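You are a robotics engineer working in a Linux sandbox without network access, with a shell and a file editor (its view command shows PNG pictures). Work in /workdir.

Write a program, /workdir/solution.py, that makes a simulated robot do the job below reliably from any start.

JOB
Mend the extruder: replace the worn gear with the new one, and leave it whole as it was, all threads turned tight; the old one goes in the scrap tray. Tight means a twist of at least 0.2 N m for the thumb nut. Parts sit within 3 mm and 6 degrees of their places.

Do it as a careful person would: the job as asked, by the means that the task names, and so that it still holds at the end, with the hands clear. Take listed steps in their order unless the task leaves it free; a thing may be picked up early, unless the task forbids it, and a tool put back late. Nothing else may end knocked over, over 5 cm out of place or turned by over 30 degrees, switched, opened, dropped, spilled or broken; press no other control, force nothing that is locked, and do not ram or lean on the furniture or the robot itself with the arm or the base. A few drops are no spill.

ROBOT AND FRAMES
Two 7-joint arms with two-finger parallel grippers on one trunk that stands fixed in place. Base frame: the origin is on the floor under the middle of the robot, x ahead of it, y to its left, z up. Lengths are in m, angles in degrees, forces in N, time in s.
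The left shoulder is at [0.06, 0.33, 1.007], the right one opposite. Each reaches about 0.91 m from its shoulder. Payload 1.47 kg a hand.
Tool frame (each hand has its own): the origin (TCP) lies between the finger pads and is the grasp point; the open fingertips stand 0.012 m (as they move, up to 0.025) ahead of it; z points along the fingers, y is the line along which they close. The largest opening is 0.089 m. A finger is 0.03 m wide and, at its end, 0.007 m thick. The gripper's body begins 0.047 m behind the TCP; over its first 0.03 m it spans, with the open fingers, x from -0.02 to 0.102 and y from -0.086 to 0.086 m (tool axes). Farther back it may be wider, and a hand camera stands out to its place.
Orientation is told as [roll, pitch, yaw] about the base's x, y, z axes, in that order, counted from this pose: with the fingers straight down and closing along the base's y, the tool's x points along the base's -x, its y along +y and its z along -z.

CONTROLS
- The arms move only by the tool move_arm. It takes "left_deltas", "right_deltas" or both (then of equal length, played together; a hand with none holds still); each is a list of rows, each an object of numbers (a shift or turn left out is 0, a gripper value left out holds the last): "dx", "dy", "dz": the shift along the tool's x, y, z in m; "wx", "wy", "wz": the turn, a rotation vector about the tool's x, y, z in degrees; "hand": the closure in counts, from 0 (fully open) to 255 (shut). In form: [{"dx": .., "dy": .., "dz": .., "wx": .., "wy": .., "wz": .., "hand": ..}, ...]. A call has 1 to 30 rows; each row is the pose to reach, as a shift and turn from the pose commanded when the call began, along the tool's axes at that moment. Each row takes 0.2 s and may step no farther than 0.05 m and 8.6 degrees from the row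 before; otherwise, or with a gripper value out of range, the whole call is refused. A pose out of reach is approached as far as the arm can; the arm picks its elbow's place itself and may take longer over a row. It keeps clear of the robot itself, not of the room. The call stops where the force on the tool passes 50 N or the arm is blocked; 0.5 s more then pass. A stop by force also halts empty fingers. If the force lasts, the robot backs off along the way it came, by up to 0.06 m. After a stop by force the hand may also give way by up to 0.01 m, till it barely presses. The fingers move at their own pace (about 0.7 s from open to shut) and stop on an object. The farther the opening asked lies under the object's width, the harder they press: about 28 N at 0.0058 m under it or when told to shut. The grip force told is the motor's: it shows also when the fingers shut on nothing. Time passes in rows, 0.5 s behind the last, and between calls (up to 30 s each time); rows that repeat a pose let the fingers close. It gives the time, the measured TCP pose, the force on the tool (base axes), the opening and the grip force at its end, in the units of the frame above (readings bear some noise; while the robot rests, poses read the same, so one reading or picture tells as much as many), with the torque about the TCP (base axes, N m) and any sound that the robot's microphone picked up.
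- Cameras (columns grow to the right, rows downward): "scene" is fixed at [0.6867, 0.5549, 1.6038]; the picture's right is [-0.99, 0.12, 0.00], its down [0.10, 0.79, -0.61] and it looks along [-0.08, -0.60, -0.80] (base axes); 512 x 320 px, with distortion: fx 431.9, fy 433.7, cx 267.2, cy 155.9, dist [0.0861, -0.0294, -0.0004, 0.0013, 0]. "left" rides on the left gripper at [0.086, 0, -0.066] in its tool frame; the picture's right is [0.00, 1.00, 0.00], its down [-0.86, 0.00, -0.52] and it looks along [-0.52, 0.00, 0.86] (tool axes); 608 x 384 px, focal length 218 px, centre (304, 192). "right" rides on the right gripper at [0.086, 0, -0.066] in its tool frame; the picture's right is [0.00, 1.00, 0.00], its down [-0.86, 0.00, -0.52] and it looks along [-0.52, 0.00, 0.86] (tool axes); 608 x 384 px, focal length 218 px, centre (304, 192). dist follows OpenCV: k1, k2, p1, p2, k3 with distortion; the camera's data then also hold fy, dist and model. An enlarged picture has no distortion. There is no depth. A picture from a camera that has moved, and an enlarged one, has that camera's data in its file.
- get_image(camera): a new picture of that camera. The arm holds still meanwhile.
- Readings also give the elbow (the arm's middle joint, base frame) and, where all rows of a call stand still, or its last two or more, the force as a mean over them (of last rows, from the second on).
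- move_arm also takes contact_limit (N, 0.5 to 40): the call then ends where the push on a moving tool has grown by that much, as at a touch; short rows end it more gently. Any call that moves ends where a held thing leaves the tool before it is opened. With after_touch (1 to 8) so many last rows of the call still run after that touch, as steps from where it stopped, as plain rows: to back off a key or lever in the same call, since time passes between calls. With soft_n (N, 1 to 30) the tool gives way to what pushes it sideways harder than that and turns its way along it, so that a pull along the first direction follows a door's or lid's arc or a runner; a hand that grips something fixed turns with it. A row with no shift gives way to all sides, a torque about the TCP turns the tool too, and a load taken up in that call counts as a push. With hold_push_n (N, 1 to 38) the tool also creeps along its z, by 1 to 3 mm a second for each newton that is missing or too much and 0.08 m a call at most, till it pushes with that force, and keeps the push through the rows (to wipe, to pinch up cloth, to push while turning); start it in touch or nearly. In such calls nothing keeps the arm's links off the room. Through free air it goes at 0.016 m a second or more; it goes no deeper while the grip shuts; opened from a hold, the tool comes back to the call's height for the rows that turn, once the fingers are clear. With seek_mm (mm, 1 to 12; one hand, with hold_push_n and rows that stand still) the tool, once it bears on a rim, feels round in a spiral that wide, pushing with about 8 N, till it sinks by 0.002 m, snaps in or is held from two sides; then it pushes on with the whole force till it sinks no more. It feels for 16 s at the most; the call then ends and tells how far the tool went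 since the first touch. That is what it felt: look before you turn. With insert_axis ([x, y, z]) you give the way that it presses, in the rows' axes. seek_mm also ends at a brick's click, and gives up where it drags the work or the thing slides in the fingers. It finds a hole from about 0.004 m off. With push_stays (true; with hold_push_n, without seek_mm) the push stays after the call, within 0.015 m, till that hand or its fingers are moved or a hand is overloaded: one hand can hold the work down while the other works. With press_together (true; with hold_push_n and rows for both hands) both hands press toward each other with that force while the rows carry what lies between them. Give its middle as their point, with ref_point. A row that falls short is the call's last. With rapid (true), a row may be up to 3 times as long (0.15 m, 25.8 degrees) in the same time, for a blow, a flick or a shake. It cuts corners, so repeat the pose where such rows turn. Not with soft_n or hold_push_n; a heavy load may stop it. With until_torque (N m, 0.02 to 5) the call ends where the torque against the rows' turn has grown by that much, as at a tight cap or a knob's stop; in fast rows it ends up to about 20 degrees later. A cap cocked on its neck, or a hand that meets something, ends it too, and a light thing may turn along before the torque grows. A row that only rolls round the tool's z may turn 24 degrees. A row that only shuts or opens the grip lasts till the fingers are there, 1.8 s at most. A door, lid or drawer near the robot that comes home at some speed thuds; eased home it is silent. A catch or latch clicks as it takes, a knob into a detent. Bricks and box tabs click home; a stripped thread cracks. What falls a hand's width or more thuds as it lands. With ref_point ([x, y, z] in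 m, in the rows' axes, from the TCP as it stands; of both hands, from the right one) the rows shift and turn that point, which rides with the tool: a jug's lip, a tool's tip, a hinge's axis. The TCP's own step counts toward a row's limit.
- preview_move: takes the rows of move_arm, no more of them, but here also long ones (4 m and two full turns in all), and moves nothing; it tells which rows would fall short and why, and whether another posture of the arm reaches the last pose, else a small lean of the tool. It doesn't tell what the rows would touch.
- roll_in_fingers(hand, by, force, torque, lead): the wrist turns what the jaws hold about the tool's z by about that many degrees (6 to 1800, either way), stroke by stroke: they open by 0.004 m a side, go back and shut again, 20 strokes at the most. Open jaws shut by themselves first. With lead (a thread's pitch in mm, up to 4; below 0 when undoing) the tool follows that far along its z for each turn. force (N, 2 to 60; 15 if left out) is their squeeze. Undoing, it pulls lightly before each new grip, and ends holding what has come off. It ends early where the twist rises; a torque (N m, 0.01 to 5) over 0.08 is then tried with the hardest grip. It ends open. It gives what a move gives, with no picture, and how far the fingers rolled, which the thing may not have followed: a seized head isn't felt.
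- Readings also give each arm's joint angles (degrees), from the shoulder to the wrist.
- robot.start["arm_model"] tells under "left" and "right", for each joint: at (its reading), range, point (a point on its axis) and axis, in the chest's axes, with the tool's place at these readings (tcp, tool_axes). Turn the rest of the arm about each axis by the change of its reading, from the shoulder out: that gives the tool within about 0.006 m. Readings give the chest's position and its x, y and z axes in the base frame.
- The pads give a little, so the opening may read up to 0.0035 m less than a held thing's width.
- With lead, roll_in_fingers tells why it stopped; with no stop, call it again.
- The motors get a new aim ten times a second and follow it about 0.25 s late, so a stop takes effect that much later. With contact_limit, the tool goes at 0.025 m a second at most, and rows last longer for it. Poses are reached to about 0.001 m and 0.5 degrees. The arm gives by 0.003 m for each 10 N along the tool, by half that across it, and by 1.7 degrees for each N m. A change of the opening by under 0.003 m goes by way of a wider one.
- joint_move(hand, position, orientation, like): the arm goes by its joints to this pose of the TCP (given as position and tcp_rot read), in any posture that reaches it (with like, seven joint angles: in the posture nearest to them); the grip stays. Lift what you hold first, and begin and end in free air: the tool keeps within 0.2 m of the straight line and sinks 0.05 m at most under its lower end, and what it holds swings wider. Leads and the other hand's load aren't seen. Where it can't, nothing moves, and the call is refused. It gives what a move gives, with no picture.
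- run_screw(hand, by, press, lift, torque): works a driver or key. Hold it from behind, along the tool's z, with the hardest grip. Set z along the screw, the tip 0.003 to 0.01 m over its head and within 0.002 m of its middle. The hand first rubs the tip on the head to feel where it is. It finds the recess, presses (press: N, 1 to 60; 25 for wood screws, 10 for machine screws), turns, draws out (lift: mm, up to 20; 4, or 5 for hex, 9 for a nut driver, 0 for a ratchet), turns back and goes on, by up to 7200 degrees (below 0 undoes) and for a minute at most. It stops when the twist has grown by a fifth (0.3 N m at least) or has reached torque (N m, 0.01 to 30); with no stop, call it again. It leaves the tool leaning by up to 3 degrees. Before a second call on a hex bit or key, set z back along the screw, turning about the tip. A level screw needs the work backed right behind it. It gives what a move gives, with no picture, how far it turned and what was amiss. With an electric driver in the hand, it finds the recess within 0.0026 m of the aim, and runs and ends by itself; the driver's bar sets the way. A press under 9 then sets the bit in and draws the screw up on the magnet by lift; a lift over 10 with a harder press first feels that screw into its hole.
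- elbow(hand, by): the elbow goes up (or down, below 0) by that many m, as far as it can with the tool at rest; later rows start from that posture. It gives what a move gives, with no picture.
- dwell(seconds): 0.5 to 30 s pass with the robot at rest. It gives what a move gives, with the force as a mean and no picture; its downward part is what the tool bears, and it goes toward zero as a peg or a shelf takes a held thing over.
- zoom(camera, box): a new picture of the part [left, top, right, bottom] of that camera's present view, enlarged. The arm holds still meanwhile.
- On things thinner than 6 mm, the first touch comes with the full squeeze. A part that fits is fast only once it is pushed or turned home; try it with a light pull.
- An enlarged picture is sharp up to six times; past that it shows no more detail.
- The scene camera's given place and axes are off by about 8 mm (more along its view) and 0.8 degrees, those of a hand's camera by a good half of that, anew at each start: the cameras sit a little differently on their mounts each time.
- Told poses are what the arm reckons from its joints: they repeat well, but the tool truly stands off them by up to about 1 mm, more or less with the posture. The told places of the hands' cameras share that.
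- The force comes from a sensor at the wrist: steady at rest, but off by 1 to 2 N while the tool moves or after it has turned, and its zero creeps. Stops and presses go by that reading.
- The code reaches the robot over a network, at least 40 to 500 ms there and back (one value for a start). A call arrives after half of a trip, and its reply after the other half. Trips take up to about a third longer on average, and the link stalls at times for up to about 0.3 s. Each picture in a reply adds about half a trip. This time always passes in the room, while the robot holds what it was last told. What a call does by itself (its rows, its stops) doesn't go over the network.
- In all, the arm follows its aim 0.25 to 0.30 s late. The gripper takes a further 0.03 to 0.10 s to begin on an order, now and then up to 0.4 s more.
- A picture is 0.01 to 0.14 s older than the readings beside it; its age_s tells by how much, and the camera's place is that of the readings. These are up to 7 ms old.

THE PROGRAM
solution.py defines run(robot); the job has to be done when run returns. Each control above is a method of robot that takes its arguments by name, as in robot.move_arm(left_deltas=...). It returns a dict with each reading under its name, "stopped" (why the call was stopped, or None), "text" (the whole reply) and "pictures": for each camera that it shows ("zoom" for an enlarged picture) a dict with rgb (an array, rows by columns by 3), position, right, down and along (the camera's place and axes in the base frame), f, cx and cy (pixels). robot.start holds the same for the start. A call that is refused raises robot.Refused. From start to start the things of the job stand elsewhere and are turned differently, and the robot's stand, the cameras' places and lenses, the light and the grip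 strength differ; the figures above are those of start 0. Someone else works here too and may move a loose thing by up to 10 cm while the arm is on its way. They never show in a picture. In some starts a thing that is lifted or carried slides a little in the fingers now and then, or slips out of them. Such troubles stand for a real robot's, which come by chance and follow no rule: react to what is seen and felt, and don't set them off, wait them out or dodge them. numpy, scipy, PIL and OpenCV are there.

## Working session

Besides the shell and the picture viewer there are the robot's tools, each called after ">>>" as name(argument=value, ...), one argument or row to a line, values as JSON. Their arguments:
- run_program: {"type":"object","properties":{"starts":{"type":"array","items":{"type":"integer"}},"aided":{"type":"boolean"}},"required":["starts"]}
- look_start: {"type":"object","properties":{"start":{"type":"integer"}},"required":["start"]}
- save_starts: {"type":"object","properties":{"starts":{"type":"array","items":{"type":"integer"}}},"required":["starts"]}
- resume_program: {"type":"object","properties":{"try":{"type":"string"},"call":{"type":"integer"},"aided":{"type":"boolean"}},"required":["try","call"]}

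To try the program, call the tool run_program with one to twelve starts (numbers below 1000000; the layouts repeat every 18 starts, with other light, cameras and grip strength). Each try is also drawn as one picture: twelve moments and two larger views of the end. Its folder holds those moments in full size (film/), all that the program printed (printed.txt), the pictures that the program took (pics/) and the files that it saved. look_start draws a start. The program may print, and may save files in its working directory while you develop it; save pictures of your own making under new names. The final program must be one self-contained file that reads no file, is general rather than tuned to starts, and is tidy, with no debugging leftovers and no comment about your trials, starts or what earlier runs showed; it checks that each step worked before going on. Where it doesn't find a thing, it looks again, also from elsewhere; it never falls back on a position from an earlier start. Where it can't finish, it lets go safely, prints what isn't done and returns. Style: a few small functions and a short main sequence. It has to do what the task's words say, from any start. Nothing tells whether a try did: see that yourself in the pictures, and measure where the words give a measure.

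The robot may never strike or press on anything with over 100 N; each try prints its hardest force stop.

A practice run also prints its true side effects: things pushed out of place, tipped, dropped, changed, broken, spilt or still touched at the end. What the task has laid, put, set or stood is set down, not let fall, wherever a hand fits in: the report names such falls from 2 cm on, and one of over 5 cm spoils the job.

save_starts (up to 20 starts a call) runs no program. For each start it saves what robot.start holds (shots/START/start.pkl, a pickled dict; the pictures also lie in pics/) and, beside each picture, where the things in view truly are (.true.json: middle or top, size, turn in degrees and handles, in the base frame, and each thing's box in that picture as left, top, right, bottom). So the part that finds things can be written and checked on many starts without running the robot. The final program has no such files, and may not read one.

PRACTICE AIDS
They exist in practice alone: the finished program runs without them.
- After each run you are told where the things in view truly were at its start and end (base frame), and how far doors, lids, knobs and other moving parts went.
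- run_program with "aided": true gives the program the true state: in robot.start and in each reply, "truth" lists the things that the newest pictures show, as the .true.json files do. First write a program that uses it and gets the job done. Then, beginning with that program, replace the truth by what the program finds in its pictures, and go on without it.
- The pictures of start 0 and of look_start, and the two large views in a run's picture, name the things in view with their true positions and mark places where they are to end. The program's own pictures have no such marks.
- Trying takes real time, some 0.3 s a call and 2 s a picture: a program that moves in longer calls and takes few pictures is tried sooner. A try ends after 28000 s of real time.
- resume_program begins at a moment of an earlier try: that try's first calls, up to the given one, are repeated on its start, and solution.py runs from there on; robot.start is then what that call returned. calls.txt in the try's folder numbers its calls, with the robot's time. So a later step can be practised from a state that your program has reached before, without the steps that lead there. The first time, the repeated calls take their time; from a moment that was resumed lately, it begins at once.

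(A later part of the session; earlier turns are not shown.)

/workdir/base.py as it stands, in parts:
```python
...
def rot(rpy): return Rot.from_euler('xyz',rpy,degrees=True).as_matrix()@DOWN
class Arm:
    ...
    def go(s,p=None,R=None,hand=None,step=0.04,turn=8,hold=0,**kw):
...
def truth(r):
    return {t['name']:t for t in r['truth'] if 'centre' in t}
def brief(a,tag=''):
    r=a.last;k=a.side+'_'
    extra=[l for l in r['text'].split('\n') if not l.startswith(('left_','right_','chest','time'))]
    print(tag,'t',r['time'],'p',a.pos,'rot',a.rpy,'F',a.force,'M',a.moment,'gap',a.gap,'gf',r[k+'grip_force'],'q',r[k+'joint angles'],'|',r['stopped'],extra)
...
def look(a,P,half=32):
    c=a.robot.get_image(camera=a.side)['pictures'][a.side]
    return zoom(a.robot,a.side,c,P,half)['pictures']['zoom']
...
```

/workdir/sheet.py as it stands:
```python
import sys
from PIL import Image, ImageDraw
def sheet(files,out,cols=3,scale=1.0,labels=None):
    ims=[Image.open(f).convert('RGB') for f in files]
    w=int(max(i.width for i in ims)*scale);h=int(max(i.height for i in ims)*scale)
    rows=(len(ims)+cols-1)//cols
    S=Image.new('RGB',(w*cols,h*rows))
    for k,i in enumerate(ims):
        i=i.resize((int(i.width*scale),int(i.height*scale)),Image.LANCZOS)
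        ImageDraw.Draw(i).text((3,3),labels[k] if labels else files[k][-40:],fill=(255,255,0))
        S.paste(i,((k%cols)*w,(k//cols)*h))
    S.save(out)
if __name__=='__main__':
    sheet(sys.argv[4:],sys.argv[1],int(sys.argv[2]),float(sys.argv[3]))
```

View /workdir/s1.png

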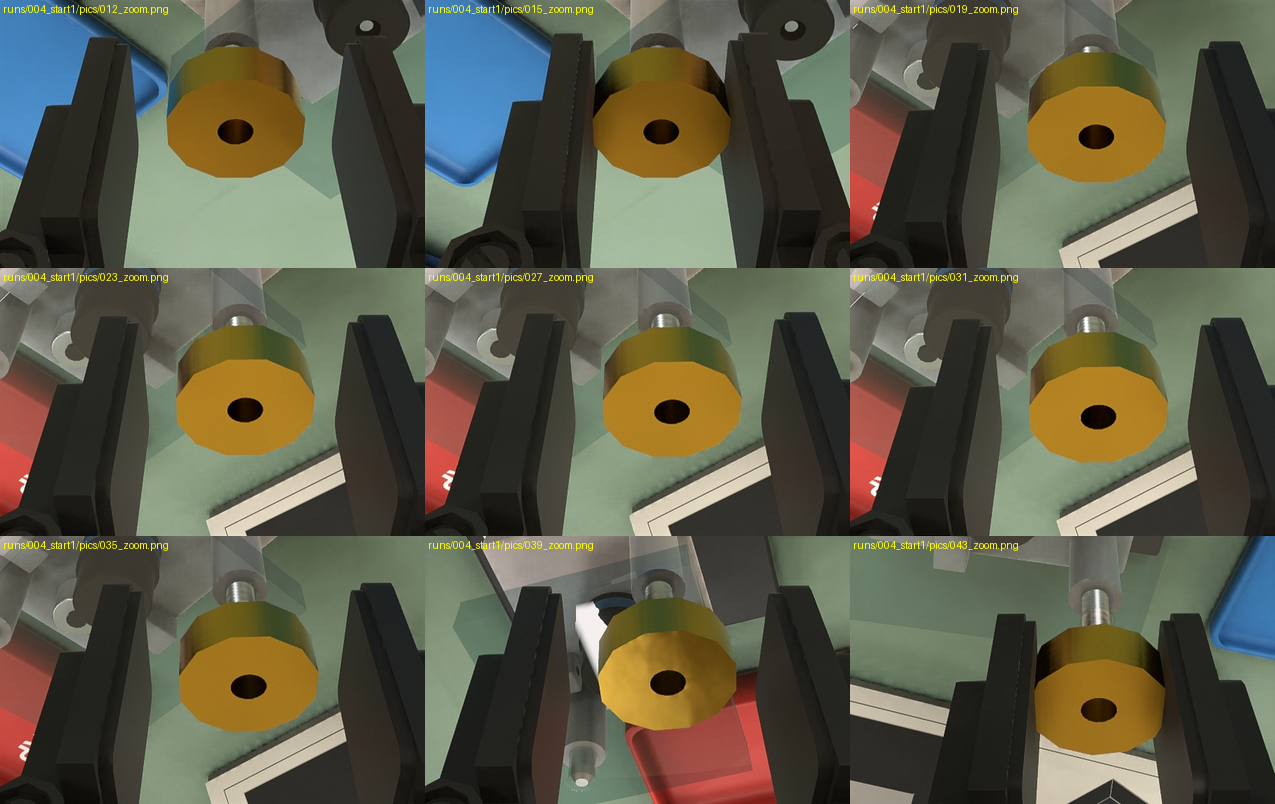

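```bash
cd /workdir; tail -4 runs/004_start1/calls.txt; cat > m.py <<'E'
def tr(a,tag):
    r=a.robot.get_image(camera='scene'); 
    print('   TRUE',tag,{n:(t['centre'],t['yaw'],t['tilt']) for n,t in truth(r).items() if n in('gear cover','thumb nut','worn gear','new gear','extruder')})
def run(robot):
    a=Arm(robot,'left')
    a.go(a.p+[0,0,0.04]); 
    a.go([0.5,0.12,0.9],rot([0,0,180]),turn=8)
    a.go([0.47,0.12,0.78],rot([0,0,90])); brief(a,'above'); look(a,a.pos-[0,0,0.015],48)
    a.go([0.47,0.12,0.76],step=0.001,contact_limit=3); brief(a,'touch')
    a.go(hand=140,hold=3); a.go(a.p+[0,0,0.03]); look(a,[0.47,0.12,0.75],48); a.go(a.p+[0,0,0.09],hand=40)
    E=np.array([0.572,0.022,0.826]); R=rot([0,0,50])
    a.go(E+[0,0,0.07],R); look(a,E,60)
    a.go(E+[0,0,0.017],step=0.01,contact_limit=5); brief(a,'at cover')
    a.go(hand=255,hold=4); brief(a,'grip'); look(a,E,90)
    for i in range(6):
        a.go(a.p+[0,0,0.002]); brief(a,'lift')
    a.go(a.p+[0,0,0.02]); brief(a,'lift'); look(a,a.pos-[0,0,0.017],90); tr(a,'cover up')
    a.go([0.55,0.16,0.88]); look(a,a.pos-[0,0,0.017],90)
    a.go([0.55,0.16,0.775]); a.go([0.55,0.16,0.755],step=0.001,contact_limit=3); brief(a,'touch')
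    a.go(hand=40,hold=3); a.go(a.p+[0,0,0.05]); look(a,[0.55,0.16,0.744],70); tr(a,'cover down')
    a.go(a.p+[0,0,0.08],hand=150)
    R=rot([0,0,-130-35.3+180]); G=E-[0,0,0.016]
    a.go(G+[0,0,0.07],R); look(a,G,50)
    a.go(G+[0,0,0.026],step=0.005,contact_limit=5); brief(a,'at gear'); look(a,G,48)
    a.go(hand=255,hold=4); brief(a,'grip'); look(a,G,48)
    for i in range(10):
        a.go(a.p+[0,0,0.002]); brief(a,'lift')
    tr(a,'gear up')
    a.go(a.p+[0,0,0.02]); brief(a,'lift'); look(a,G+[0,0,0.015],60)
E
cat base.py m.py > solution.py
```

```text
31 225.5 s zoom
32 242.0 s roll_in_fingers
33 242.3 s get_image
34 242.6 s zoom
```

>>> resume_program(
  try="004_start1",
  call=32,
  aided=true,
)

```text
start 1: the program ran to its end; ended at 311 s after 62 calls; force stops 0; side effects: ex gear worn is still touched; picture: runs/005_start1/film.png
truly, at the start (base frame, m): new gear middle [0.721, 0.015, 0.75], turned 121.0 degrees; gear cover middle [0.571, 0.023, 0.826], turned -135.0 degrees; thumb nut middle [0.6, 0.028, 0.837], turned -135.0 degrees; worn gear middle [0.571, 0.023, 0.81], turned -135.0 degrees; scrap tray top [0.497, -0.094, 0.744], turned -135.0 degrees; scrap tray middle [0.497, -0.094, 0.749], turned -135.0 degrees; extruder middle [0.571, 0.023, 0.788], turned -135.0 degrees
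truly, at the end (base frame, m): new gear middle [0.721, 0.015, 0.75], turned 121.0 degrees; gear cover middle [0.55, 0.16, 0.744], turned -130.0 degrees; thumb nut middle [0.47, 0.118, 0.747], turned -66.0 degrees; worn gear middle [0.571, 0.022, 0.849], turned -129.0 degrees; scrap tray top [0.497, -0.094, 0.744], turned -135.0 degrees; extruder middle [0.572, 0.022, 0.788], turned -130.0 degrees; scrap tray middle [0.497, -0.094, 0.749], turned -135.0 degrees; spares tray middle [0.688, 0.097, 0.745], turned -135.0 degrees; extruder leaflet middle [0.813, -0.103, 0.873], turned -141.0 degrees; folded blue t-shirt middle [0.752, 0.309, 0.771], turned -134.0 degrees; folded blue t-shirt middle [0.761, 0.306, 0.75], turned -136.0 degrees
 None ["left joints allow a turn about the tool's z of: [70.0, -340.0]"]
lift t 301.8 p [0.5721 0.0218 0.842 ] rot [0.0, -0.1, 14.7] F [-0.1 -0.2 -0.3] M [ 0.02 -0.02  0.  ] gap 0.0179 gf 27.6 q [16.9, 33.0, 17.3, 94.2, -11.6, 54.4, -127.0] | None ["left joints allow a turn about the tool's z of: [70.0, -340.0]"]
lift t 302.8 p [0.5722 0.0218 0.8436] rot [0.0, -0.2, 14.7] F [-0.1  0.  -0.2] M [ 0.   -0.02  0.  ] gap 0.0179 gf 27.8 q [16.8, 32.9, 17.3, 94.1, -11.5, 54.6, -127.0] | None ["left joints allow a turn about the tool's z of: [70.0, -340.0]"]
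lift t 303.8 p [0.5723 0.0219 0.8455] rot [0.0, -0.2, 14.7] F [ 0.1 -0.1 -0.3] M [0.01 0.01 0.  ] gap 0.0179 gf 27.6 q [16.8, 32.7, 17.4, 94.0, -11.5, 54.9, -127.1] | None ["left joints allow a turn about the tool's z of: [70.0, -340.0]"]
lift t 304.8 p [0.5723 0.0218 0.8476] rot [0.0, -0.2, 14.7] F [ 0.1 -0.1 -0.3] M [0.01 0.01 0.  ] gap 0.0179 gf 28.1 q [16.8, 32.6, 17.4, 93.9, -11.4, 55.1, -127.1] | None ["left joints allow a turn about the tool's z of: [70.0, -340.0]"]
lift t 305.8 p [0.5722 0.0216 0.8494] rot [0.0, -0.2, 14.7] F [-0.1 -0.1 -0.2] M [ 0.02 -0.01  0.  ] gap 0.0179 gf 27.9 q [16.8, 32.4, 17.5, 93.8, -11.4, 55.3, -127.1] | None ["left joints allow a turn about the tool's z of: [70.0, -340.0]"]
lift t 306.8 p [0.5723 0.0217 0.8519] rot [-0.1, -0.2, 14.7] F [-0.2 -0.1 -0.3] M [ 0.02 -0.02 -0.01] gap 0.0179 gf 28.4 q [16.7, 32.2, 17.5, 93.7, -11.3, 55.7, -127.2] | None ["left joints allow a turn about the tool's z of: [70.0, -340.0]"]
lift t 307.7 p [0.572  0.0219 0.8541] rot [0.0, -0.2, 14.7] F [-0.1 -0.1 -0.5] M [ 0.02 -0.01  0.  ] gap 0.0179 gf 28.5 q [16.7, 32.0, 17.6, 93.6, -11.3, 55.9, -127.2] | None ["left joints allow a turn about the tool's z of: [70.0, -340.0]"]
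lift t 308.7 p [0.5721 0.0216 0.8559] rot [0.0, -0.2, 14.7] F [ 0.   0.  -0.3] M [ 0.   -0.01  0.  ] gap 0.0179 gf 27.9 q [16.7, 31.9, 17.6, 93.5, -11.2, 56.2, -127.2] | None ["left joints allow a turn about the tool's z of: [70.0, -340.0]"]
   TRUE gear up {'new gear': ([0.721, 0.015, 0.75], 121.0, 0), 'gear cover': ([0.55, 0.16, 0.744], -130.0, 0), 'thumb nut': ([0.47, 0.118, 0.747], -66.0, 0), 'worn gear': ([0.572, 0.022, 0.83], -129.0, 0), 'extruder': ([0.572, 0.022, 0.788], -130.0, 0)}
lift t 310.0 p [0.5713 0.0225 0.8753] rot [0.0, -0.1, 14.7] F [-0.3  0.  -0.5] M [ 0.01 -0.04  0.  ] gap 0.0179 gf 28.3 q [16.4, 30.3, 18.1, 92.6, -10.7, 58.6, -127.6] | None ["left joints allow a turn about the tool's z of: [70.0, -340.0]"]
```

```bash
cd /workdir; P=runs/005_start1; sed -e 's/ q \[.*//' $P/printed.txt | cut -c1-230 | head -32; ls $P/pics | grep zoom.png | tr '\n' ' '; python3 sheet.py s1.png 3 0.85 $(ls $P/pics/*_zoom.png | tail -11)
```

```text
above t 251.0 p [0.4701 0.1202 0.7801] rot [0.3, 0.2, 90.3] F [-0.5  0.  -0.4] M [-0.01 -0.08  0.01] gap 0.024 gf 27.9
stopped stopped in row 16 (left hand): the force on the tool changed by as much as was asked; the commanded pose now lies on the row's line, as far along as the tool got
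touch t 255.7 p [0.4699 0.1197 0.7668] rot [0.2, 0.1, 90.2] F [-0.2  0.   0.1] M [ 0.02 -0.01  0.  ] gap 0.024 gf 28.3
at cover t 266.3 p [0.5717 0.0216 0.843 ] rot [0.1, -0.1, 50.1] F [ 0.  -0.1  0. ] M [0.02 0.01 0.  ] gap 0.0752 gf 0.1
grip t 268.5 p [0.5716 0.0217 0.8433] rot [0.1, -0.2, 49.7] F [0. 0. 0.] M [0.   0.01 0.  ] gap 0.052 gf 28.1
lift t 270.2 p [0.5713 0.0217 0.8453] rot [0.1, -0.1, 49.7] F [-0.1 -0.1 -0.6] M [ 0.03 -0.01  0.  ] gap 0.052 gf 28.0
lift t 271.2 p [0.5716 0.0216 0.8469] rot [0.1, -0.1, 49.7] F [ 0.1 -0.1 -0.3] M [0.01 0.02 0.  ] gap 0.052 gf 28.1
lift t 272.2 p [0.5716 0.0216 0.849 ] rot [0.1, -0.1, 49.7] F [-0.1  0.  -0.4] M [ 0.01 -0.02  0.  ] gap 0.052 gf 28.2
lift t 273.2 p [0.5717 0.0217 0.8512] rot [0.1, -0.1, 49.7] F [ 0.   0.1 -0.4] M [0.   0.01 0.  ] gap 0.052 gf 27.9
lift t 274.2 p [0.5716 0.0214 0.853 ] rot [0.1, -0.1, 49.7] F [ 0.  -0.1 -0.5] M [ 0.03  0.   -0.01] gap 0.052 gf 27.9
lift t 275.2 p [0.5714 0.0217 0.8548] rot [0.1, -0.1, 49.7] F [ 0.1  0.  -0.5] M [0.   0.01 0.  ] gap 0.052 gf 27.6
lift t 276.2 p [0.5708 0.0223 0.8743] rot [0.2, -0.1, 49.7] F [ 0.   0.3 -0.6] M [-0.03  0.   -0.01] gap 0.052 gf 28.0
   TRUE cover up {'new gear': ([0.721, 0.015, 0.75], 121.0, 0), 'gear cover': ([0.571, 0.022, 0.858], -130.0, 0), 'thumb nut': ([0.47, 0.118, 0.747], -66.0, 0), 'worn gear': ([0.572, 0.022, 0.81], -130.0, 0), 'extruder': ([0.572, 
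stopped stopped in row 16 (left hand): the force on the tool changed by as much as was asked; the commanded pose now lies on the row's line, as far along as the tool got
touch t 284.9 p [0.5502 0.1599 0.763 ] rot [0.1, -0.1, 49.7] F [0.  0.1 0.2] M [-0.03 -0.01  0.  ] gap 0.052 gf 27.8
   TRUE cover down {'new gear': ([0.721, 0.015, 0.75], 121.0, 0), 'gear cover': ([0.55, 0.16, 0.744], -130.0, 0), 'thumb nut': ([0.47, 0.118, 0.747], -66.0, 0), 'worn gear': ([0.572, 0.022, 0.81], -130.0, 0), 'extruder': ([0.572, 
at gear t 295.2 p [0.5718 0.022  0.8359] rot [0.0, -0.2, 14.7] F [0.2 0.  0.1] M [-0.01  0.03  0.  ] gap 0.0368 gf 0.0
grip t 298.1 p [0.5719 0.0218 0.8358] rot [-0.1, -0.2, 14.7] F [ 0.4 -1.4  0. ] M [ 0.   -0.03  0.  ] gap 0.0179 gf 27.8
lift t 299.8 p [0.572  0.0219 0.8377] rot [0.0, -0.2, 14.7] F [-0.1 -0.6 -0.3] M [0.01 0.   0.  ] gap 0.0179 gf 27.9
lift t 300.8 p [0.572  0.022  0.8399] rot [0.0, -0.2, 14.7] F [ 0.2 -0.4 -0.4] M [0.04 0.02 0.  ] gap 0.0179 gf 27.8
lift t 301.8 p [0.5721 0.0218 0.842 ] rot [0.0, -0.1, 14.7] F [-0.1 -0.2 -0.3] M [ 0.02 -0.02  0.  ] gap 0.0179 gf 27.6
lift t 302.8 p [0.5722 0.0218 0.8436] rot [0.0, -0.2, 14.7] F [-0.1  0.  -0.2] M [ 0.   -0.02  0.  ] gap 0.0179 gf 27.8
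lift t 303.8 p [0.5723 0.0219 0.8455] rot [0.0, -0.2, 14.7] F [ 0.1 -0.1 -0.3] M [0.01 0.01 0.  ] gap 0.0179 gf 27.6
lift t 304.8 p [0.5723 0.0218 0.8476] rot [0.0, -0.2, 14.7] F [ 0.1 -0.1 -0.3] M [0.01 0.01 0.  ] gap 0.0179 gf 28.1
lift t 305.8 p [0.5722 0.0216 0.8494] rot [0.0, -0.2, 14.7] F [-0.1 -0.1 -0.2] M [ 0.02 -0.01  0.  ] gap 0.0179 gf 27.9
lift t 306.8 p [0.5723 0.0217 0.8519] rot [-0.1, -0.2, 14.7] F [-0.2 -0.1 -0.3] M [ 0.02 -0.02 -0.01] gap 0.0179 gf 28.4
lift t 307.7 p [0.572  0.0219 0.8541] rot [0.0, -0.2, 14.7] F [-0.1 -0.1 -0.5] M [ 0.02 -0.01  0.  ] gap 0.0179 gf 28.5
lift t 308.7 p [0.5721 0.0216 0.8559] rot [0.0, -0.2, 14.7] F [ 0.   0.  -0.3] M [ 0.   -0.01  0.  ] gap 0.0179 gf 27.9
   TRUE gear up {'new gear': ([0.721, 0.015, 0.75], 121.0, 0), 'gear cover': ([0.55, 0.16, 0.744], -130.0, 0), 'thumb nut': ([0.47, 0.118, 0.747], -66.0, 0), 'worn gear': ([0.572, 0.022, 0.83], -129.0, 0), 'extruder': ([0.572, 0.0
lift t 310.0 p [0.5713 0.0225 0.8753] rot [0.0, -0.1, 14.7] F [-0.3  0.  -0.5] M [ 0.01 -0.04  0.  ] gap 0.0179 gf 28.3
047_zoom.png 053_zoom.png 057_zoom.png 061_zoom.png 071_zoom.png 075_zoom.png 081_zoom.png 086_zoom.png 089_zoom.png 092_zoom.png 107_zoom.png 
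```

View /workdir/s1.png

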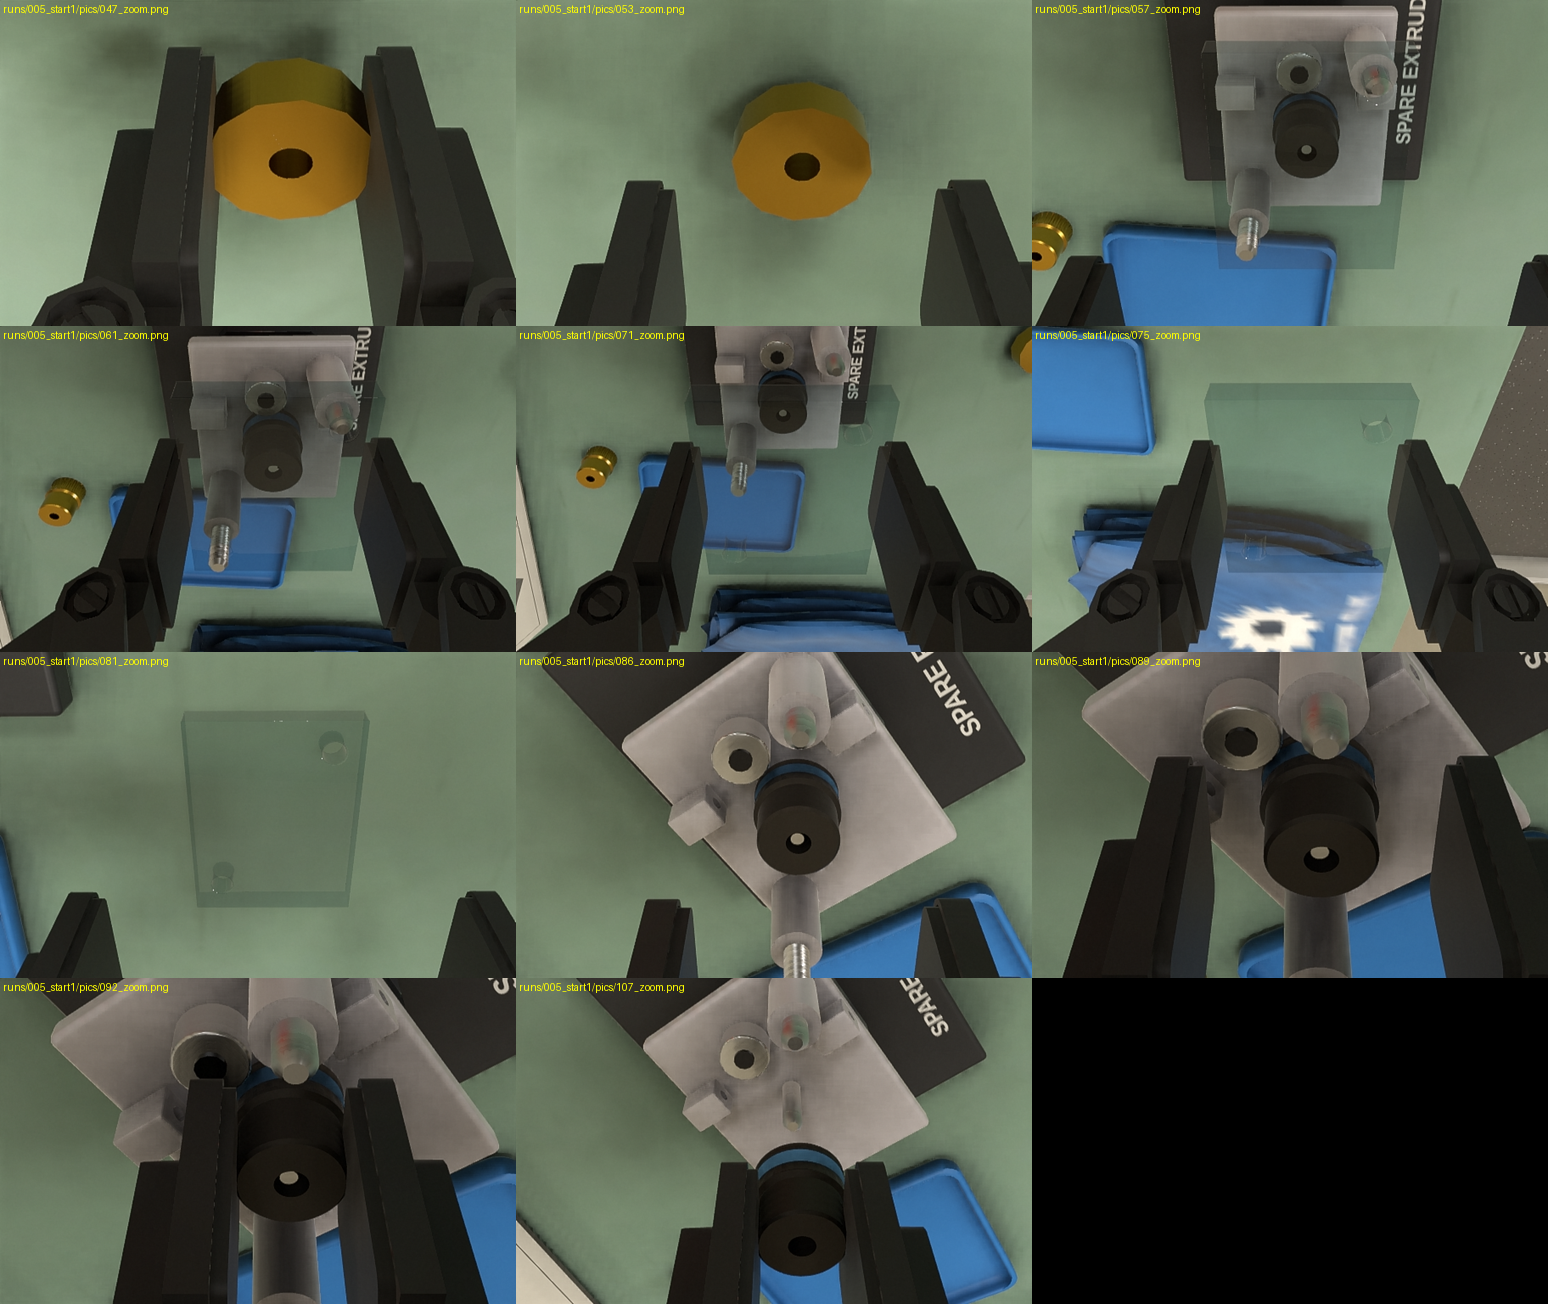

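```bash
cd /workdir; stat -c '%y %n' m.py solution.py runs/00*/film.png runs/00*/solution.py runs/00*/printed.txt
```

```text
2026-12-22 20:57:18.127150580 +0000 m.py
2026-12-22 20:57:18.130625009 +0000 solution.py
1970-01-01 00:00:00.000000000 +0000 runs/002_start0/film.png
1970-01-01 00:00:00.000000000 +0000 runs/003_start1/film.png
1970-01-01 00:00:00.000000000 +0000 runs/004_start1/film.png
1970-01-01 00:00:00.000000000 +0000 runs/005_start1/film.png
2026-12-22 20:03:24.311715709 +0000 runs/002_start0/solution.py
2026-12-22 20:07:15.209770057 +0000 runs/003_start1/solution.py
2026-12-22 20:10:34.806791581 +0000 runs/004_start1/solution.py
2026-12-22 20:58:08.701495593 +0000 runs/005_start1/solution.py
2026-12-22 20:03:53.544295178 +0000 runs/002_start0/printed.txt
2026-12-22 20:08:46.649448065 +0000 runs/003_start1/printed.txt
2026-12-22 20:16:39.424384720 +0000 runs/004_start1/printed.txt
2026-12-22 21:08:38.676059756 +0000 runs/005_start1/printed.txt
```

```bash
cd /workdir
python3 - <<'E'
import pickle,numpy as np
from base import *
for s in range(0,18,2):
    d=pickle.load(open(f'shots/{s}/start.pkl','rb'))
    for side in('left','right'):
        c=d['pictures'][side]; R=rot(d[side+'_tcp_rot']); p=np.array(d[side+'_position'])
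        print(s,side,(R.T@(c['position']-p)).round(4),(R.T@c['along']).round(3),c['f'],c['cx'],c['cy'],c['rgb'].shape, d[side+'_finger_gap'],d['pictures']['scene']['rgb'].shape)
E
python3 sheet.py s1.png 3 0.8 shots/{1,3,7,9,12,15}/pics/000_left.png; python3 -c "
from PIL import Image
i=Image.open('runs/005_start1/pics/081_zoom.png');print(i.size)
a=i.crop((0,260,160,384)).resize((640,496),Image.LANCZOS).point(lambda v:min(255,v*2));b=i.crop((448,260,608,384)).resize((640,496),Image.LANCZOS).point(lambda v:min(255,v*2))
S=Image.new('RGB',(1280,496));S.paste(a,(0,0));S.paste(b,(640,0));S.save('s2.png')"
```

```text
0 left [ 0.0857  0.0003 -0.0653] [-0.518 -0.     0.855] 217.7 304.0 192.0 (384, 608, 3) 0.0888 (320, 512, 3)
0 right [ 0.086   0.0002 -0.0664] [-0.517 -0.     0.856] 217.7 304.0 192.0 (384, 608, 3) 0.0888 (320, 512, 3)
2 left [ 0.0868  0.0008 -0.0654] [-0.518 -0.002  0.855] 217.7 304.0 192.0 (384, 608, 3) 0.0889 (320, 512, 3)
2 right [ 0.0892  0.     -0.0653] [-0.517 -0.001  0.856] 217.7 304.0 192.0 (384, 608, 3) 0.0889 (320, 512, 3)
4 left [ 0.0857  0.     -0.0655] [-0.517 -0.001  0.856] 217.7 304.0 192.0 (384, 608, 3) 0.0888 (320, 512, 3)
4 right [ 0.0858  0.0003 -0.0663] [-0.517 -0.001  0.856] 217.7 304.0 192.0 (384, 608, 3) 0.0888 (320, 512, 3)
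6 left [ 0.0859 -0.001  -0.0653] [-0.516 -0.     0.856] 217.7 304.0 192.0 (384, 608, 3) 0.0888 (320, 512, 3)
6 right [ 0.0858 -0.0007 -0.0664] [-0.517  0.     0.856] 217.7 304.0 192.0 (384, 608, 3) 0.0888 (320, 512, 3)
8 left [ 0.0876 -0.0009 -0.0647] [-0.517  0.     0.856] 217.7 304.0 192.0 (384, 608, 3) 0.0887 (320, 512, 3)
8 right [ 0.0857 -0.0008 -0.0647] [-0.517  0.     0.856] 217.7 304.0 192.0 (384, 608, 3) 0.0887 (320, 512, 3)
10 left [ 0.0858  0.     -0.0654] [-0.518 -0.001  0.855] 217.7 304.0 192.0 (384, 608, 3) 0.0888 (320, 512, 3)
10 right [ 0.0859  0.0005 -0.0662] [-0.518 -0.001  0.856] 217.7 304.0 192.0 (384, 608, 3) 0.0888 (320, 512, 3)
12 left [ 0.0867  0.0004 -0.0652] [-0.518 -0.     0.855] 217.7 304.0 192.0 (384, 608, 3) 0.0888 (320, 512, 3)
12 right [ 0.0868  0.0006 -0.0665] [-0.518 -0.     0.856] 217.7 304.0 192.0 (384, 608, 3) 0.0888 (320, 512, 3)
14 left [ 0.0868 -0.0007 -0.0656] [-0.517 -0.003  0.856] 217.7 304.0 192.0 (384, 608, 3) 0.089 (320, 512, 3)
14 right [ 0.0864 -0.0004 -0.0666] [-0.517 -0.002  0.856] 217.7 304.0 192.0 (384, 608, 3) 0.089 (320, 512, 3)
16 left [ 0.0858  0.0006 -0.0654] [-0.517  0.001  0.856] 217.7 304.0 192.0 (384, 608, 3) 0.0888 (320, 512, 3)
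16 right [ 0.0864  0.0004 -0.0666] [-0.517  0.     0.856] 217.7 304.0 192.0 (384, 608, 3) 0.0888 (320, 512, 3)
(608, 384)
```

View /workdir/s1.png

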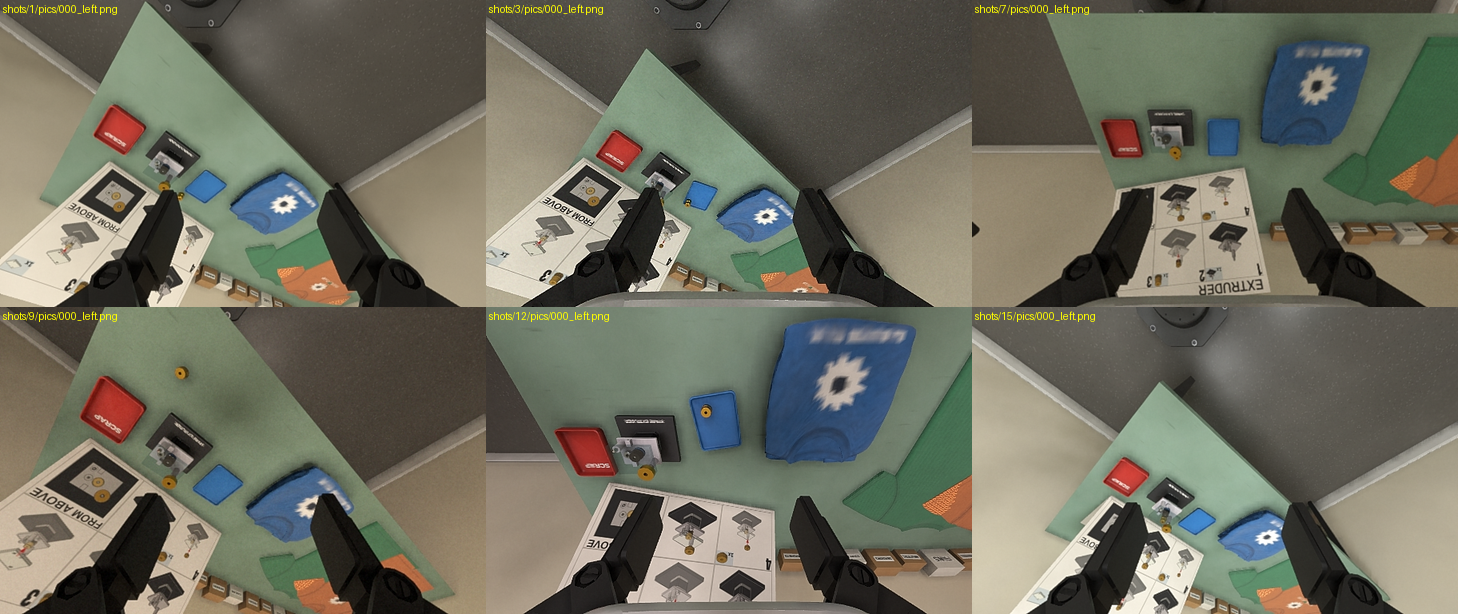

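View /workdir/s2.png

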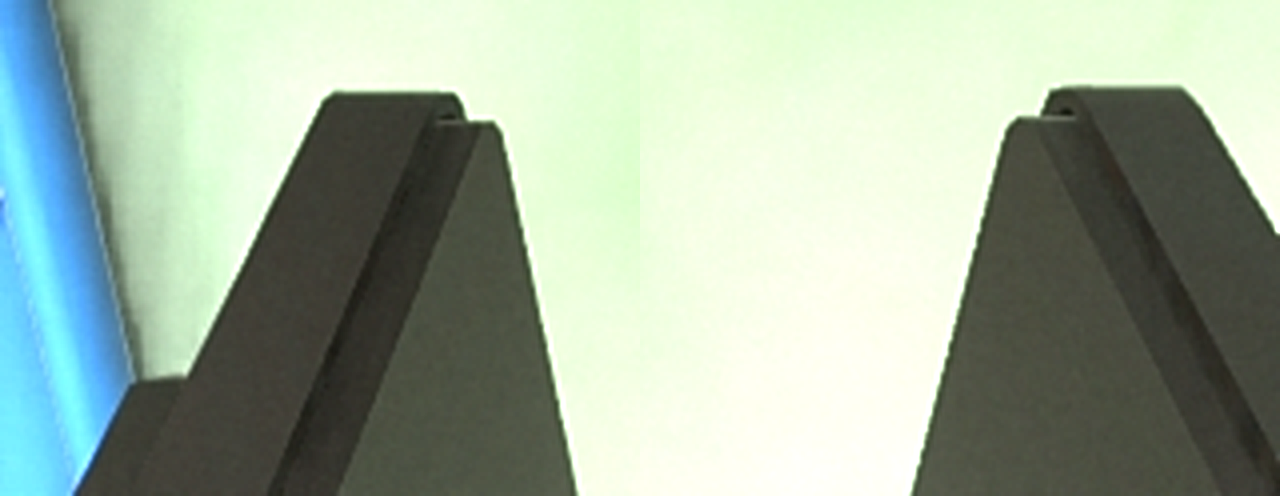

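```bash
cd /workdir; python3 - <<'E'
import json,re,glob,numpy as np
from base import *
L=[l for l in open('runs/003_start1/printed.txt') if l.startswith(('nut','down'))]
Z=sorted(glob.glob('runs/003_start1/pics/*_zoom.json'))
for l,z in zip(L,Z):
    p=np.array(re.search(r' p \[(.*?)\]',l)[1].split(),float); r=eval(re.search(r'rot (\[.*?\])',l)[1]); R=rot(r)
    c=json.load(open(z)); print(p,r,(R.T@(c['position']-p)).round(4),(R.T@c['along']).round(4),(R.T@c['right']).round(4),c['f'],c['cx'],c['cy'])
import pickle
d=pickle.load(open('shots/1/start.pkl','rb'));c=d['pictures']['left'];R=rot(d['left_tcp_rot']);print(R.T@(c['position']-d['left_position']))
E
```

```text
[0.6002 0.0289 0.8786] [-0.1, 0.1, 0.2] [ 0.0859  0.0002 -0.0649] [-5.171e-01 -8.000e-04  8.559e-01] [0.e+00 1.e+00 9.e-04] 1297.9 315.9 -22.6
[0.6005 0.0287 0.8773] [0.0, 0.0, 90.0] [ 0.0862 -0.0008 -0.0653] [-5.163e-01  3.000e-04  8.565e-01] [-5.e-04  1.e+00 -7.e-04] 1306.4 295.0 -30.0
[0.6002 0.029  0.8772] [0.3, 0.0, -180.0] [ 0.0867  0.0003 -0.0653] [-5.17e-01 -5.00e-04  8.56e-01] [-0.0024  1.     -0.001 ] 1306.4 301.0 -42.0
[0.6003 0.0288 0.8771] [0.1, -0.2, -90.0] [ 0.0864  0.0007 -0.065 ] [-5.170e-01 -7.000e-04  8.559e-01] [6.0e-04 1.0e+00 1.1e-03] 1306.4 319.0 -48.0
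[0.6007 0.0294 0.8773] [-0.1, 0.0, 179.9] [ 0.0868  0.0002 -0.0656] [-0.5166  0.0016  0.8562] [ 2.2e-03  1.0e+00 -4.0e-04] 1306.4 295.0 -42.0
[0.6002 0.0278 0.8775] [-0.1, -0.1, 89.9] [ 0.0855 -0.0011 -0.0648] [-0.5169  0.0031  0.856 ] [ 0.004   1.     -0.0012] 1306.4 301.0 -36.0
[0.6002 0.0286 0.8573] [0.0, -0.1, 90.1] [ 0.0862 -0.0006 -0.0651] [-5.169e-01 -2.000e-04  8.560e-01] [7.e-04 1.e+00 7.e-04] 870.9 298.0 -60.0
[ 0.0856  0.0005 -0.0654]
```

```bash
mkdir -p /workdir/dev && cd /workdir && cat > dev/geo.py <<'E'
import cv2
import numpy as np
from scipy import ndimage
from scipy.spatial.transform import Rotation

MM = 0.001
UP = np.array([0.0, 0.0, 1.0])


# ---------------------------------------------------------------- poses (4 x 4 matrices)

def pose(position=(0, 0, 0), turn=(0, 0, 0)):
    """A pose from a position and a rotation vector in degrees."""
    T = np.eye(4)
    T[:3, :3] = Rotation.from_rotvec(turn, degrees=True).as_matrix()
    T[:3, 3] = position
    return T


def shifted(T, by):
    return pose(by) @ T


def spin(degrees):
    return pose(turn=(0, 0, degrees))


def turn_of(T):
    return Rotation.from_matrix(T[:3, :3]).as_rotvec(degrees=True)


def yaw_of(T):
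    return np.degrees(np.arctan2(T[1, 0], T[0, 0]))


def wrap(angle, period=360):
    return (angle + period / 2) % period - period / 2


def carry(T, points):
    return np.asarray(points, float) @ T[:3, :3].T + T[:3, 3]


inv = np.linalg.inv
FINGERS_DOWN = pose(turn=(0, 180, 0))


def tool_pose(position, yaw):
    return pose(position, (0, 0, yaw)) @ FINGERS_DOWN


# ---------------------------------------------------------------- shapes, given in mm

class Prism:
    """A convex outline drawn out along z. A clear one hides nothing, a blank one shows no edges."""

    def __init__(self, outline, z0, z1, clear=False, blank=False):
        outline, n = np.array(outline, float) * MM, len(outline)
        low, high = (np.c_[outline, np.full(n, z * MM)] for z in (z0, z1))
        side = np.roll(low, -1, 0) - low
        outward = np.cross(side, UP) / np.linalg.norm(side, axis=1, keepdims=True)
        self.normals = np.r_[outward, [-UP, UP]]
        self.offsets = np.r_[(outward * low).sum(1), -z0 * MM, z1 * MM]
        k = np.arange(n)
        self.starts = np.r_[low, high, low]
        self.spans = np.r_[side, side, high - low]
        self.faces = np.c_[np.r_[k, k, k], np.r_[[n] * n, [n + 1] * n, (k - 1) % n]]
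        self.smooth = np.r_[[clear] * 2 * n, [clear or n > 8] * n]
        self.clear, self.blank = clear, blank

    def edges(self, eye, spacing):
        """Points on the edges that face the eye, and their directions."""
        facing = (self.normals @ eye > self.offsets)[self.faces].sum(1)
        shown = (facing == 1) | ((facing == 2) & ~self.smooth)
        starts, spans = self.starts[shown], self.spans[shown]
        lengths = np.linalg.norm(spans, axis=1)
        ends = np.cumsum(lengths)
        along = np.arange(spacing / 2, ends[-1], spacing)
        k = np.searchsorted(ends, along)
        part = 1 - (ends[k] - along) / lengths[k]
        return starts[k] + spans[k] * part[:, None], spans[k] / lengths[k, None]

    def hides(self, eye, points):
        rate = (points - eye) @ self.normals.T + 1e-12
        t = (self.offsets - 0.05 * MM - self.normals @ eye) / rate
        return np.where(rate < 0, t, 0).max(1) < np.where(rate > 0, t, 1).min(1)


def disc(radius, z0, z1, at=(0, 0), sides=32, **kind):
    a = np.arange(sides) * 2 * np.pi / sides
    return Prism(np.c_[np.cos(a), np.sin(a)] * radius + at, z0, z1, **kind)


def block(length, width, z0, z1, at=(0, 0), **kind):
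    corners = np.array([(1, -1), (1, 1), (-1, 1), (-1, -1)]) * (length / 2, width / 2)
    return Prism(corners + at, z0, z1, **kind)


# ---------------------------------------------------------------- pictures

class View:
    """A picture with its camera's pose, and what is known to stand in the way in it."""

    def __init__(self, picture, correction=np.eye(4)):
        self.rgb, self.f = picture["rgb"], picture["f"]
        self.centre = np.array([picture["cx"], picture["cy"]]) - 0.5
        told = pose(picture["position"])
        axes = np.c_[picture["right"], picture["down"], picture["along"]]
        told[:3, :3] = Rotation.from_matrix(axes).as_matrix()
        self.camera = told @ correction
        self.eye = self.camera[:3, 3]
        self.in_the_way = []
        self.shade = np.log(self.rgb.astype(np.float32) + 25)

    def pixels(self, points):
        p = (np.asarray(points) - self.eye) @ self.camera[:3, :3]
        return self.f * p[..., :2] / np.maximum(p[..., 2:], 1e-3) + self.centre

    def on_level(self, pixels, height):
        """Where the rays through these pixels meet the level plane of that height."""
        flat = (np.asarray(pixels, float) - self.centre) / self.f
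        rays = np.concatenate([flat, np.ones_like(flat[..., :1])], -1) @ self.camera[:3, :3].T
        return self.eye + rays * (height - self.eye[2]) / rays[..., 2:]

    def pixel_size(self, point):
        return (point - self.eye) @ self.camera[:3, 2] / self.f

    def edges(self, shape, T, spacing=4):
        """The shape's visible edge points and directions, in its own frame."""
        eye = carry(inv(T), self.eye)
        spacing *= self.pixel_size(T[:3, 3])
        points, along = map(np.concatenate, zip(*(p.edges(eye, spacing) for p in shape if not p.blank)))
        uv = self.pixels(carry(T, points))
        seen = ((uv > 3) & (uv < np.array(self.rgb.shape[1::-1]) - 4)).all(1)
        for other, place in [(shape, T)] + self.in_the_way:
            for prism in other:
                if not prism.clear:
                    seen &= ~prism.hides(carry(inv(place), self.eye), carry(inv(place) @ T, points))
        return points[seen], along[seen]

    def normals(self, points, along):
        t = self.pixels(points + 1e-4 * along) - self.pixels(points)
        return t[..., ::-1] * (1, -1) / (np.linalg.norm(t, axis=-1, keepdims=True) + 1e-9)

    def gradients(self, blur):
        soft = cv2.GaussianBlur(self.shade, (0, 0), blur)
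        return [np.gradient(soft, axis=k) * 2.5 * blur for k in (1, 0)]


def sample(image, uv):
    uv = uv.astype(np.float32)
    return cv2.remap(image, uv[..., 0], uv[..., 1], cv2.INTER_LINEAR)


def sharpness(gradients, uv, normals):
    """How clearly an edge runs across these normals at these pixels, from 0 to 1."""
    gx, gy = (sample(g, uv) for g in gradients)
    nx, ny = normals[..., :1], normals[..., 1:]
    across = np.linalg.norm(gx * nx + gy * ny, axis=-1)
    along = np.linalg.norm(gx * ny - gy * nx, axis=-1)
    step = np.maximum(across - along, 0)
    return step / (step + 0.15)


def search(view, shape, poses, blur=2.0):
    """Of poses of a shape that differ little in how it faces the camera, the best on the picture's edges."""
    poses = np.array(poses)
    points, along = view.edges(shape, poses[len(poses) // 2], spacing=8)
    if len(points) < 10:
        return 0.0, poses[0]
    turn = poses[:, :3, :3].transpose(0, 2, 1)
    points, along = points @ turn + poses[:, None, :3, 3], along @ turn
    score = sharpness(view.gradients(blur), view.pixels(points), view.normals(points, along)).mean(1)
    return score.max(), poses[score.argmax()]


def refine(view, shape, T, freedom):
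    """Draws a shape's edges onto the picture's. freedom: the likely error of T along (mm) and about
    (degrees) its own axes. Gives the pose and the share of the edges that were found."""
    start, gradients = T, view.gradients(1.0)
    scale = np.r_[[MM] * 3, [1] * 3] * freedom
    change, steps = np.zeros(6), np.arange(-12, 12.1, 0.5)
    moved = lambda c: start @ pose((c * scale)[:3], (c * scale)[3:])
    for width in (5, 4, 3, 2, 1.5, 1, 1, 0.8):
        points, along = view.edges(shape, T)
        if len(points) < 10:
            return start, 0.0
        uv = view.pixels(carry(T, points))
        normals = view.normals(carry(T, points), along @ T[:3, :3].T)
        edge = sharpness(gradients, uv[:, None] + steps[:, None] * normals[:, None], normals[:, None])
        peak = (edge == ndimage.maximum_filter1d(edge, 5, axis=1)) * edge ** 2
        slope = np.stack([((view.pixels(carry(moved(change + 0.01 * e), points)) - uv) * normals).sum(1) * 100
                          for e in np.eye(6)], 1)
        step = np.zeros(6)
        for _ in range(4):
            pull = peak * np.exp(-0.5 * ((steps - (slope @ step)[:, None]) / width) ** 2)
            pull /= pull.sum(1, keepdims=True) + 0.04
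            stiffness = slope.T * pull.sum(1) @ slope
            prior = 4 * width ** 2
            step = np.linalg.solve(stiffness + prior * np.eye(6), slope.T @ (pull @ steps) - prior * change)
        change = change + step
        T = moved(change)
    return T, (peak[:, np.abs(steps) <= 1.5].max(1) > 0.08).mean()
E
cat > dev/util.py <<'E'
import json,sys,glob,pickle
sys.path.insert(0,'/workdir/dev')
from geo import *
from PIL import Image
def load(path):
    path=path.replace('.png','').replace('.json','')
    d=json.load(open(path+'.json')); d['rgb']=np.array(Image.open(path+'.png').convert('RGB'))
    for k in('position','right','down','along'): d[k]=np.array(d[k])
    return d
MOUNT=np.eye(4); a=np.radians(31.15)
MOUNT[:3,:3]=np.c_[[0,1,0],[-np.cos(a),0,-np.sin(a)],[-np.sin(a),0,np.cos(a)]]; MOUNT[:3,3]=[0.086,0,-0.066]
def draw(view,items,scale=1.0,gain=1.0,text=None):
    im=cv2.resize(np.clip(view.rgb*gain,0,255).astype(np.uint8),None,fx=scale,fy=scale,interpolation=cv2.INTER_CUBIC)
    for k,(shape,T) in enumerate(items):
        p,_=view.edges(shape,T,5)
        for u,v in (view.pixels(carry(T,p))+.5)*scale-.5: cv2.circle(im,(int(u*8),int(v*8)),8,[(255,0,255),(0,255,255),(255,0,0),(0,255,0)][k%4],-1,cv2.LINE_AA,3)
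    if text: cv2.putText(im,text,(3,14),0,0.45,(255,255,0),1,cv2.LINE_AA)
    return im
def tile(ims,cols,out):
    h=max(i.shape[0] for i in ims);w=max(i.shape[1] for i in ims)
    S=np.zeros((h*((len(ims)+cols-1)//cols),w*cols,3),np.uint8)
    for k,i in enumerate(ims): S[k//cols*h:k//cols*h+i.shape[0],k%cols*w:k%cols*w+i.shape[1]]=i
    Image.fromarray(S).save(out)
def grid(T,reach,step,yaws=(0,),zs=(0,)):
    r=np.arange(-reach,reach+1e-6,step)*MM
    return [[shifted(T@spin(a),(x,y,z*MM)) for z in zs for x in r for y in r] for a in yaws]
def find(v,shape,T,reach,step,yaws,freedom,zs=(0,)):
    s,T=max((search(v,shape,g) for g in grid(T,reach,step,yaws,zs)),key=lambda a:a[0])
    return refine(v,shape,T,freedom)
np.set_printoptions(precision=2,suppress=True,linewidth=200)
E
cat > dev/t1.py <<'E'
from util import *
NUT=[disc(13,-9,0,sides=12),disc(7,-14,-9),disc(3.3,-14.1,0.1,clear=True)]
NUT[2]=disc(3.3,0,0.01)
ims=[];obs=[]
for f in sorted(glob.glob('../runs/003_start1/pics/*_zoom.png')):
    v=View(load(f))
    T,q=find(v,NUT,pose([0.6,0.028,0.844]),6,0.5,range(0,30,5),[3,3,3,0,0,5],zs=(-3,0,3))
    print(T[:3,3]*1000,yaw_of(T),q); ims.append(draw(v,[(NUT,T)],0.85))
    obs.append((v.camera,carry(inv(v.camera),T[:3,3])))
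tile(ims[:6],3,'../s1.png')
from scipy.optimize import least_squares
def res(x):
    C=pose(x[:3]*MM,x[3:6])
    return np.r_[np.concatenate([(carry(c@C,q)/MM-np.r_[x[6:8],844])/0.2 for c,q in obs]),x[:3]/5,x[3:6]/0.4]
r=least_squares(res,[0,0,0,0,0,0,600,28]);print(r.x,r.fun[:-6].reshape(-1,3)*.2)
E
cd dev; time python3 t1.py
```

```text
[600.46  32.13 843.46] 15.060290587301587 0.9778869778869779
[595.93  26.97 843.34] 15.232175758070808 0.9927710843373494
[601.14  22.49 843.68] 14.966656756255166 0.9975845410628019
[606.01  27.68 843.36] 15.130292783136568 0.9781021897810219
[601.2   22.31 843.6 ] 14.981720626331212 0.9975728155339806
[595.84  27.07 843.35] 15.244678446242933 0.983132530120482
[596.    27.22 843.37] 15.17150735369906 0.96875
[ -4.69   0.16  -0.26  -0.17  -0.12  -0.02 600.88  27.34] [[-0.1  -0.17  0.03]
 [ 0.01 -0.07 -0.12]
 [-0.03  0.11  0.2 ]
 [ 0.16  0.03 -0.09]
 [ 0.01 -0.08  0.16]
 [-0.09  0.04 -0.1 ]
 [ 0.03  0.13 -0.08]]
real	0m11.656s
user	0m10.496s
sys	0m1.441s
```

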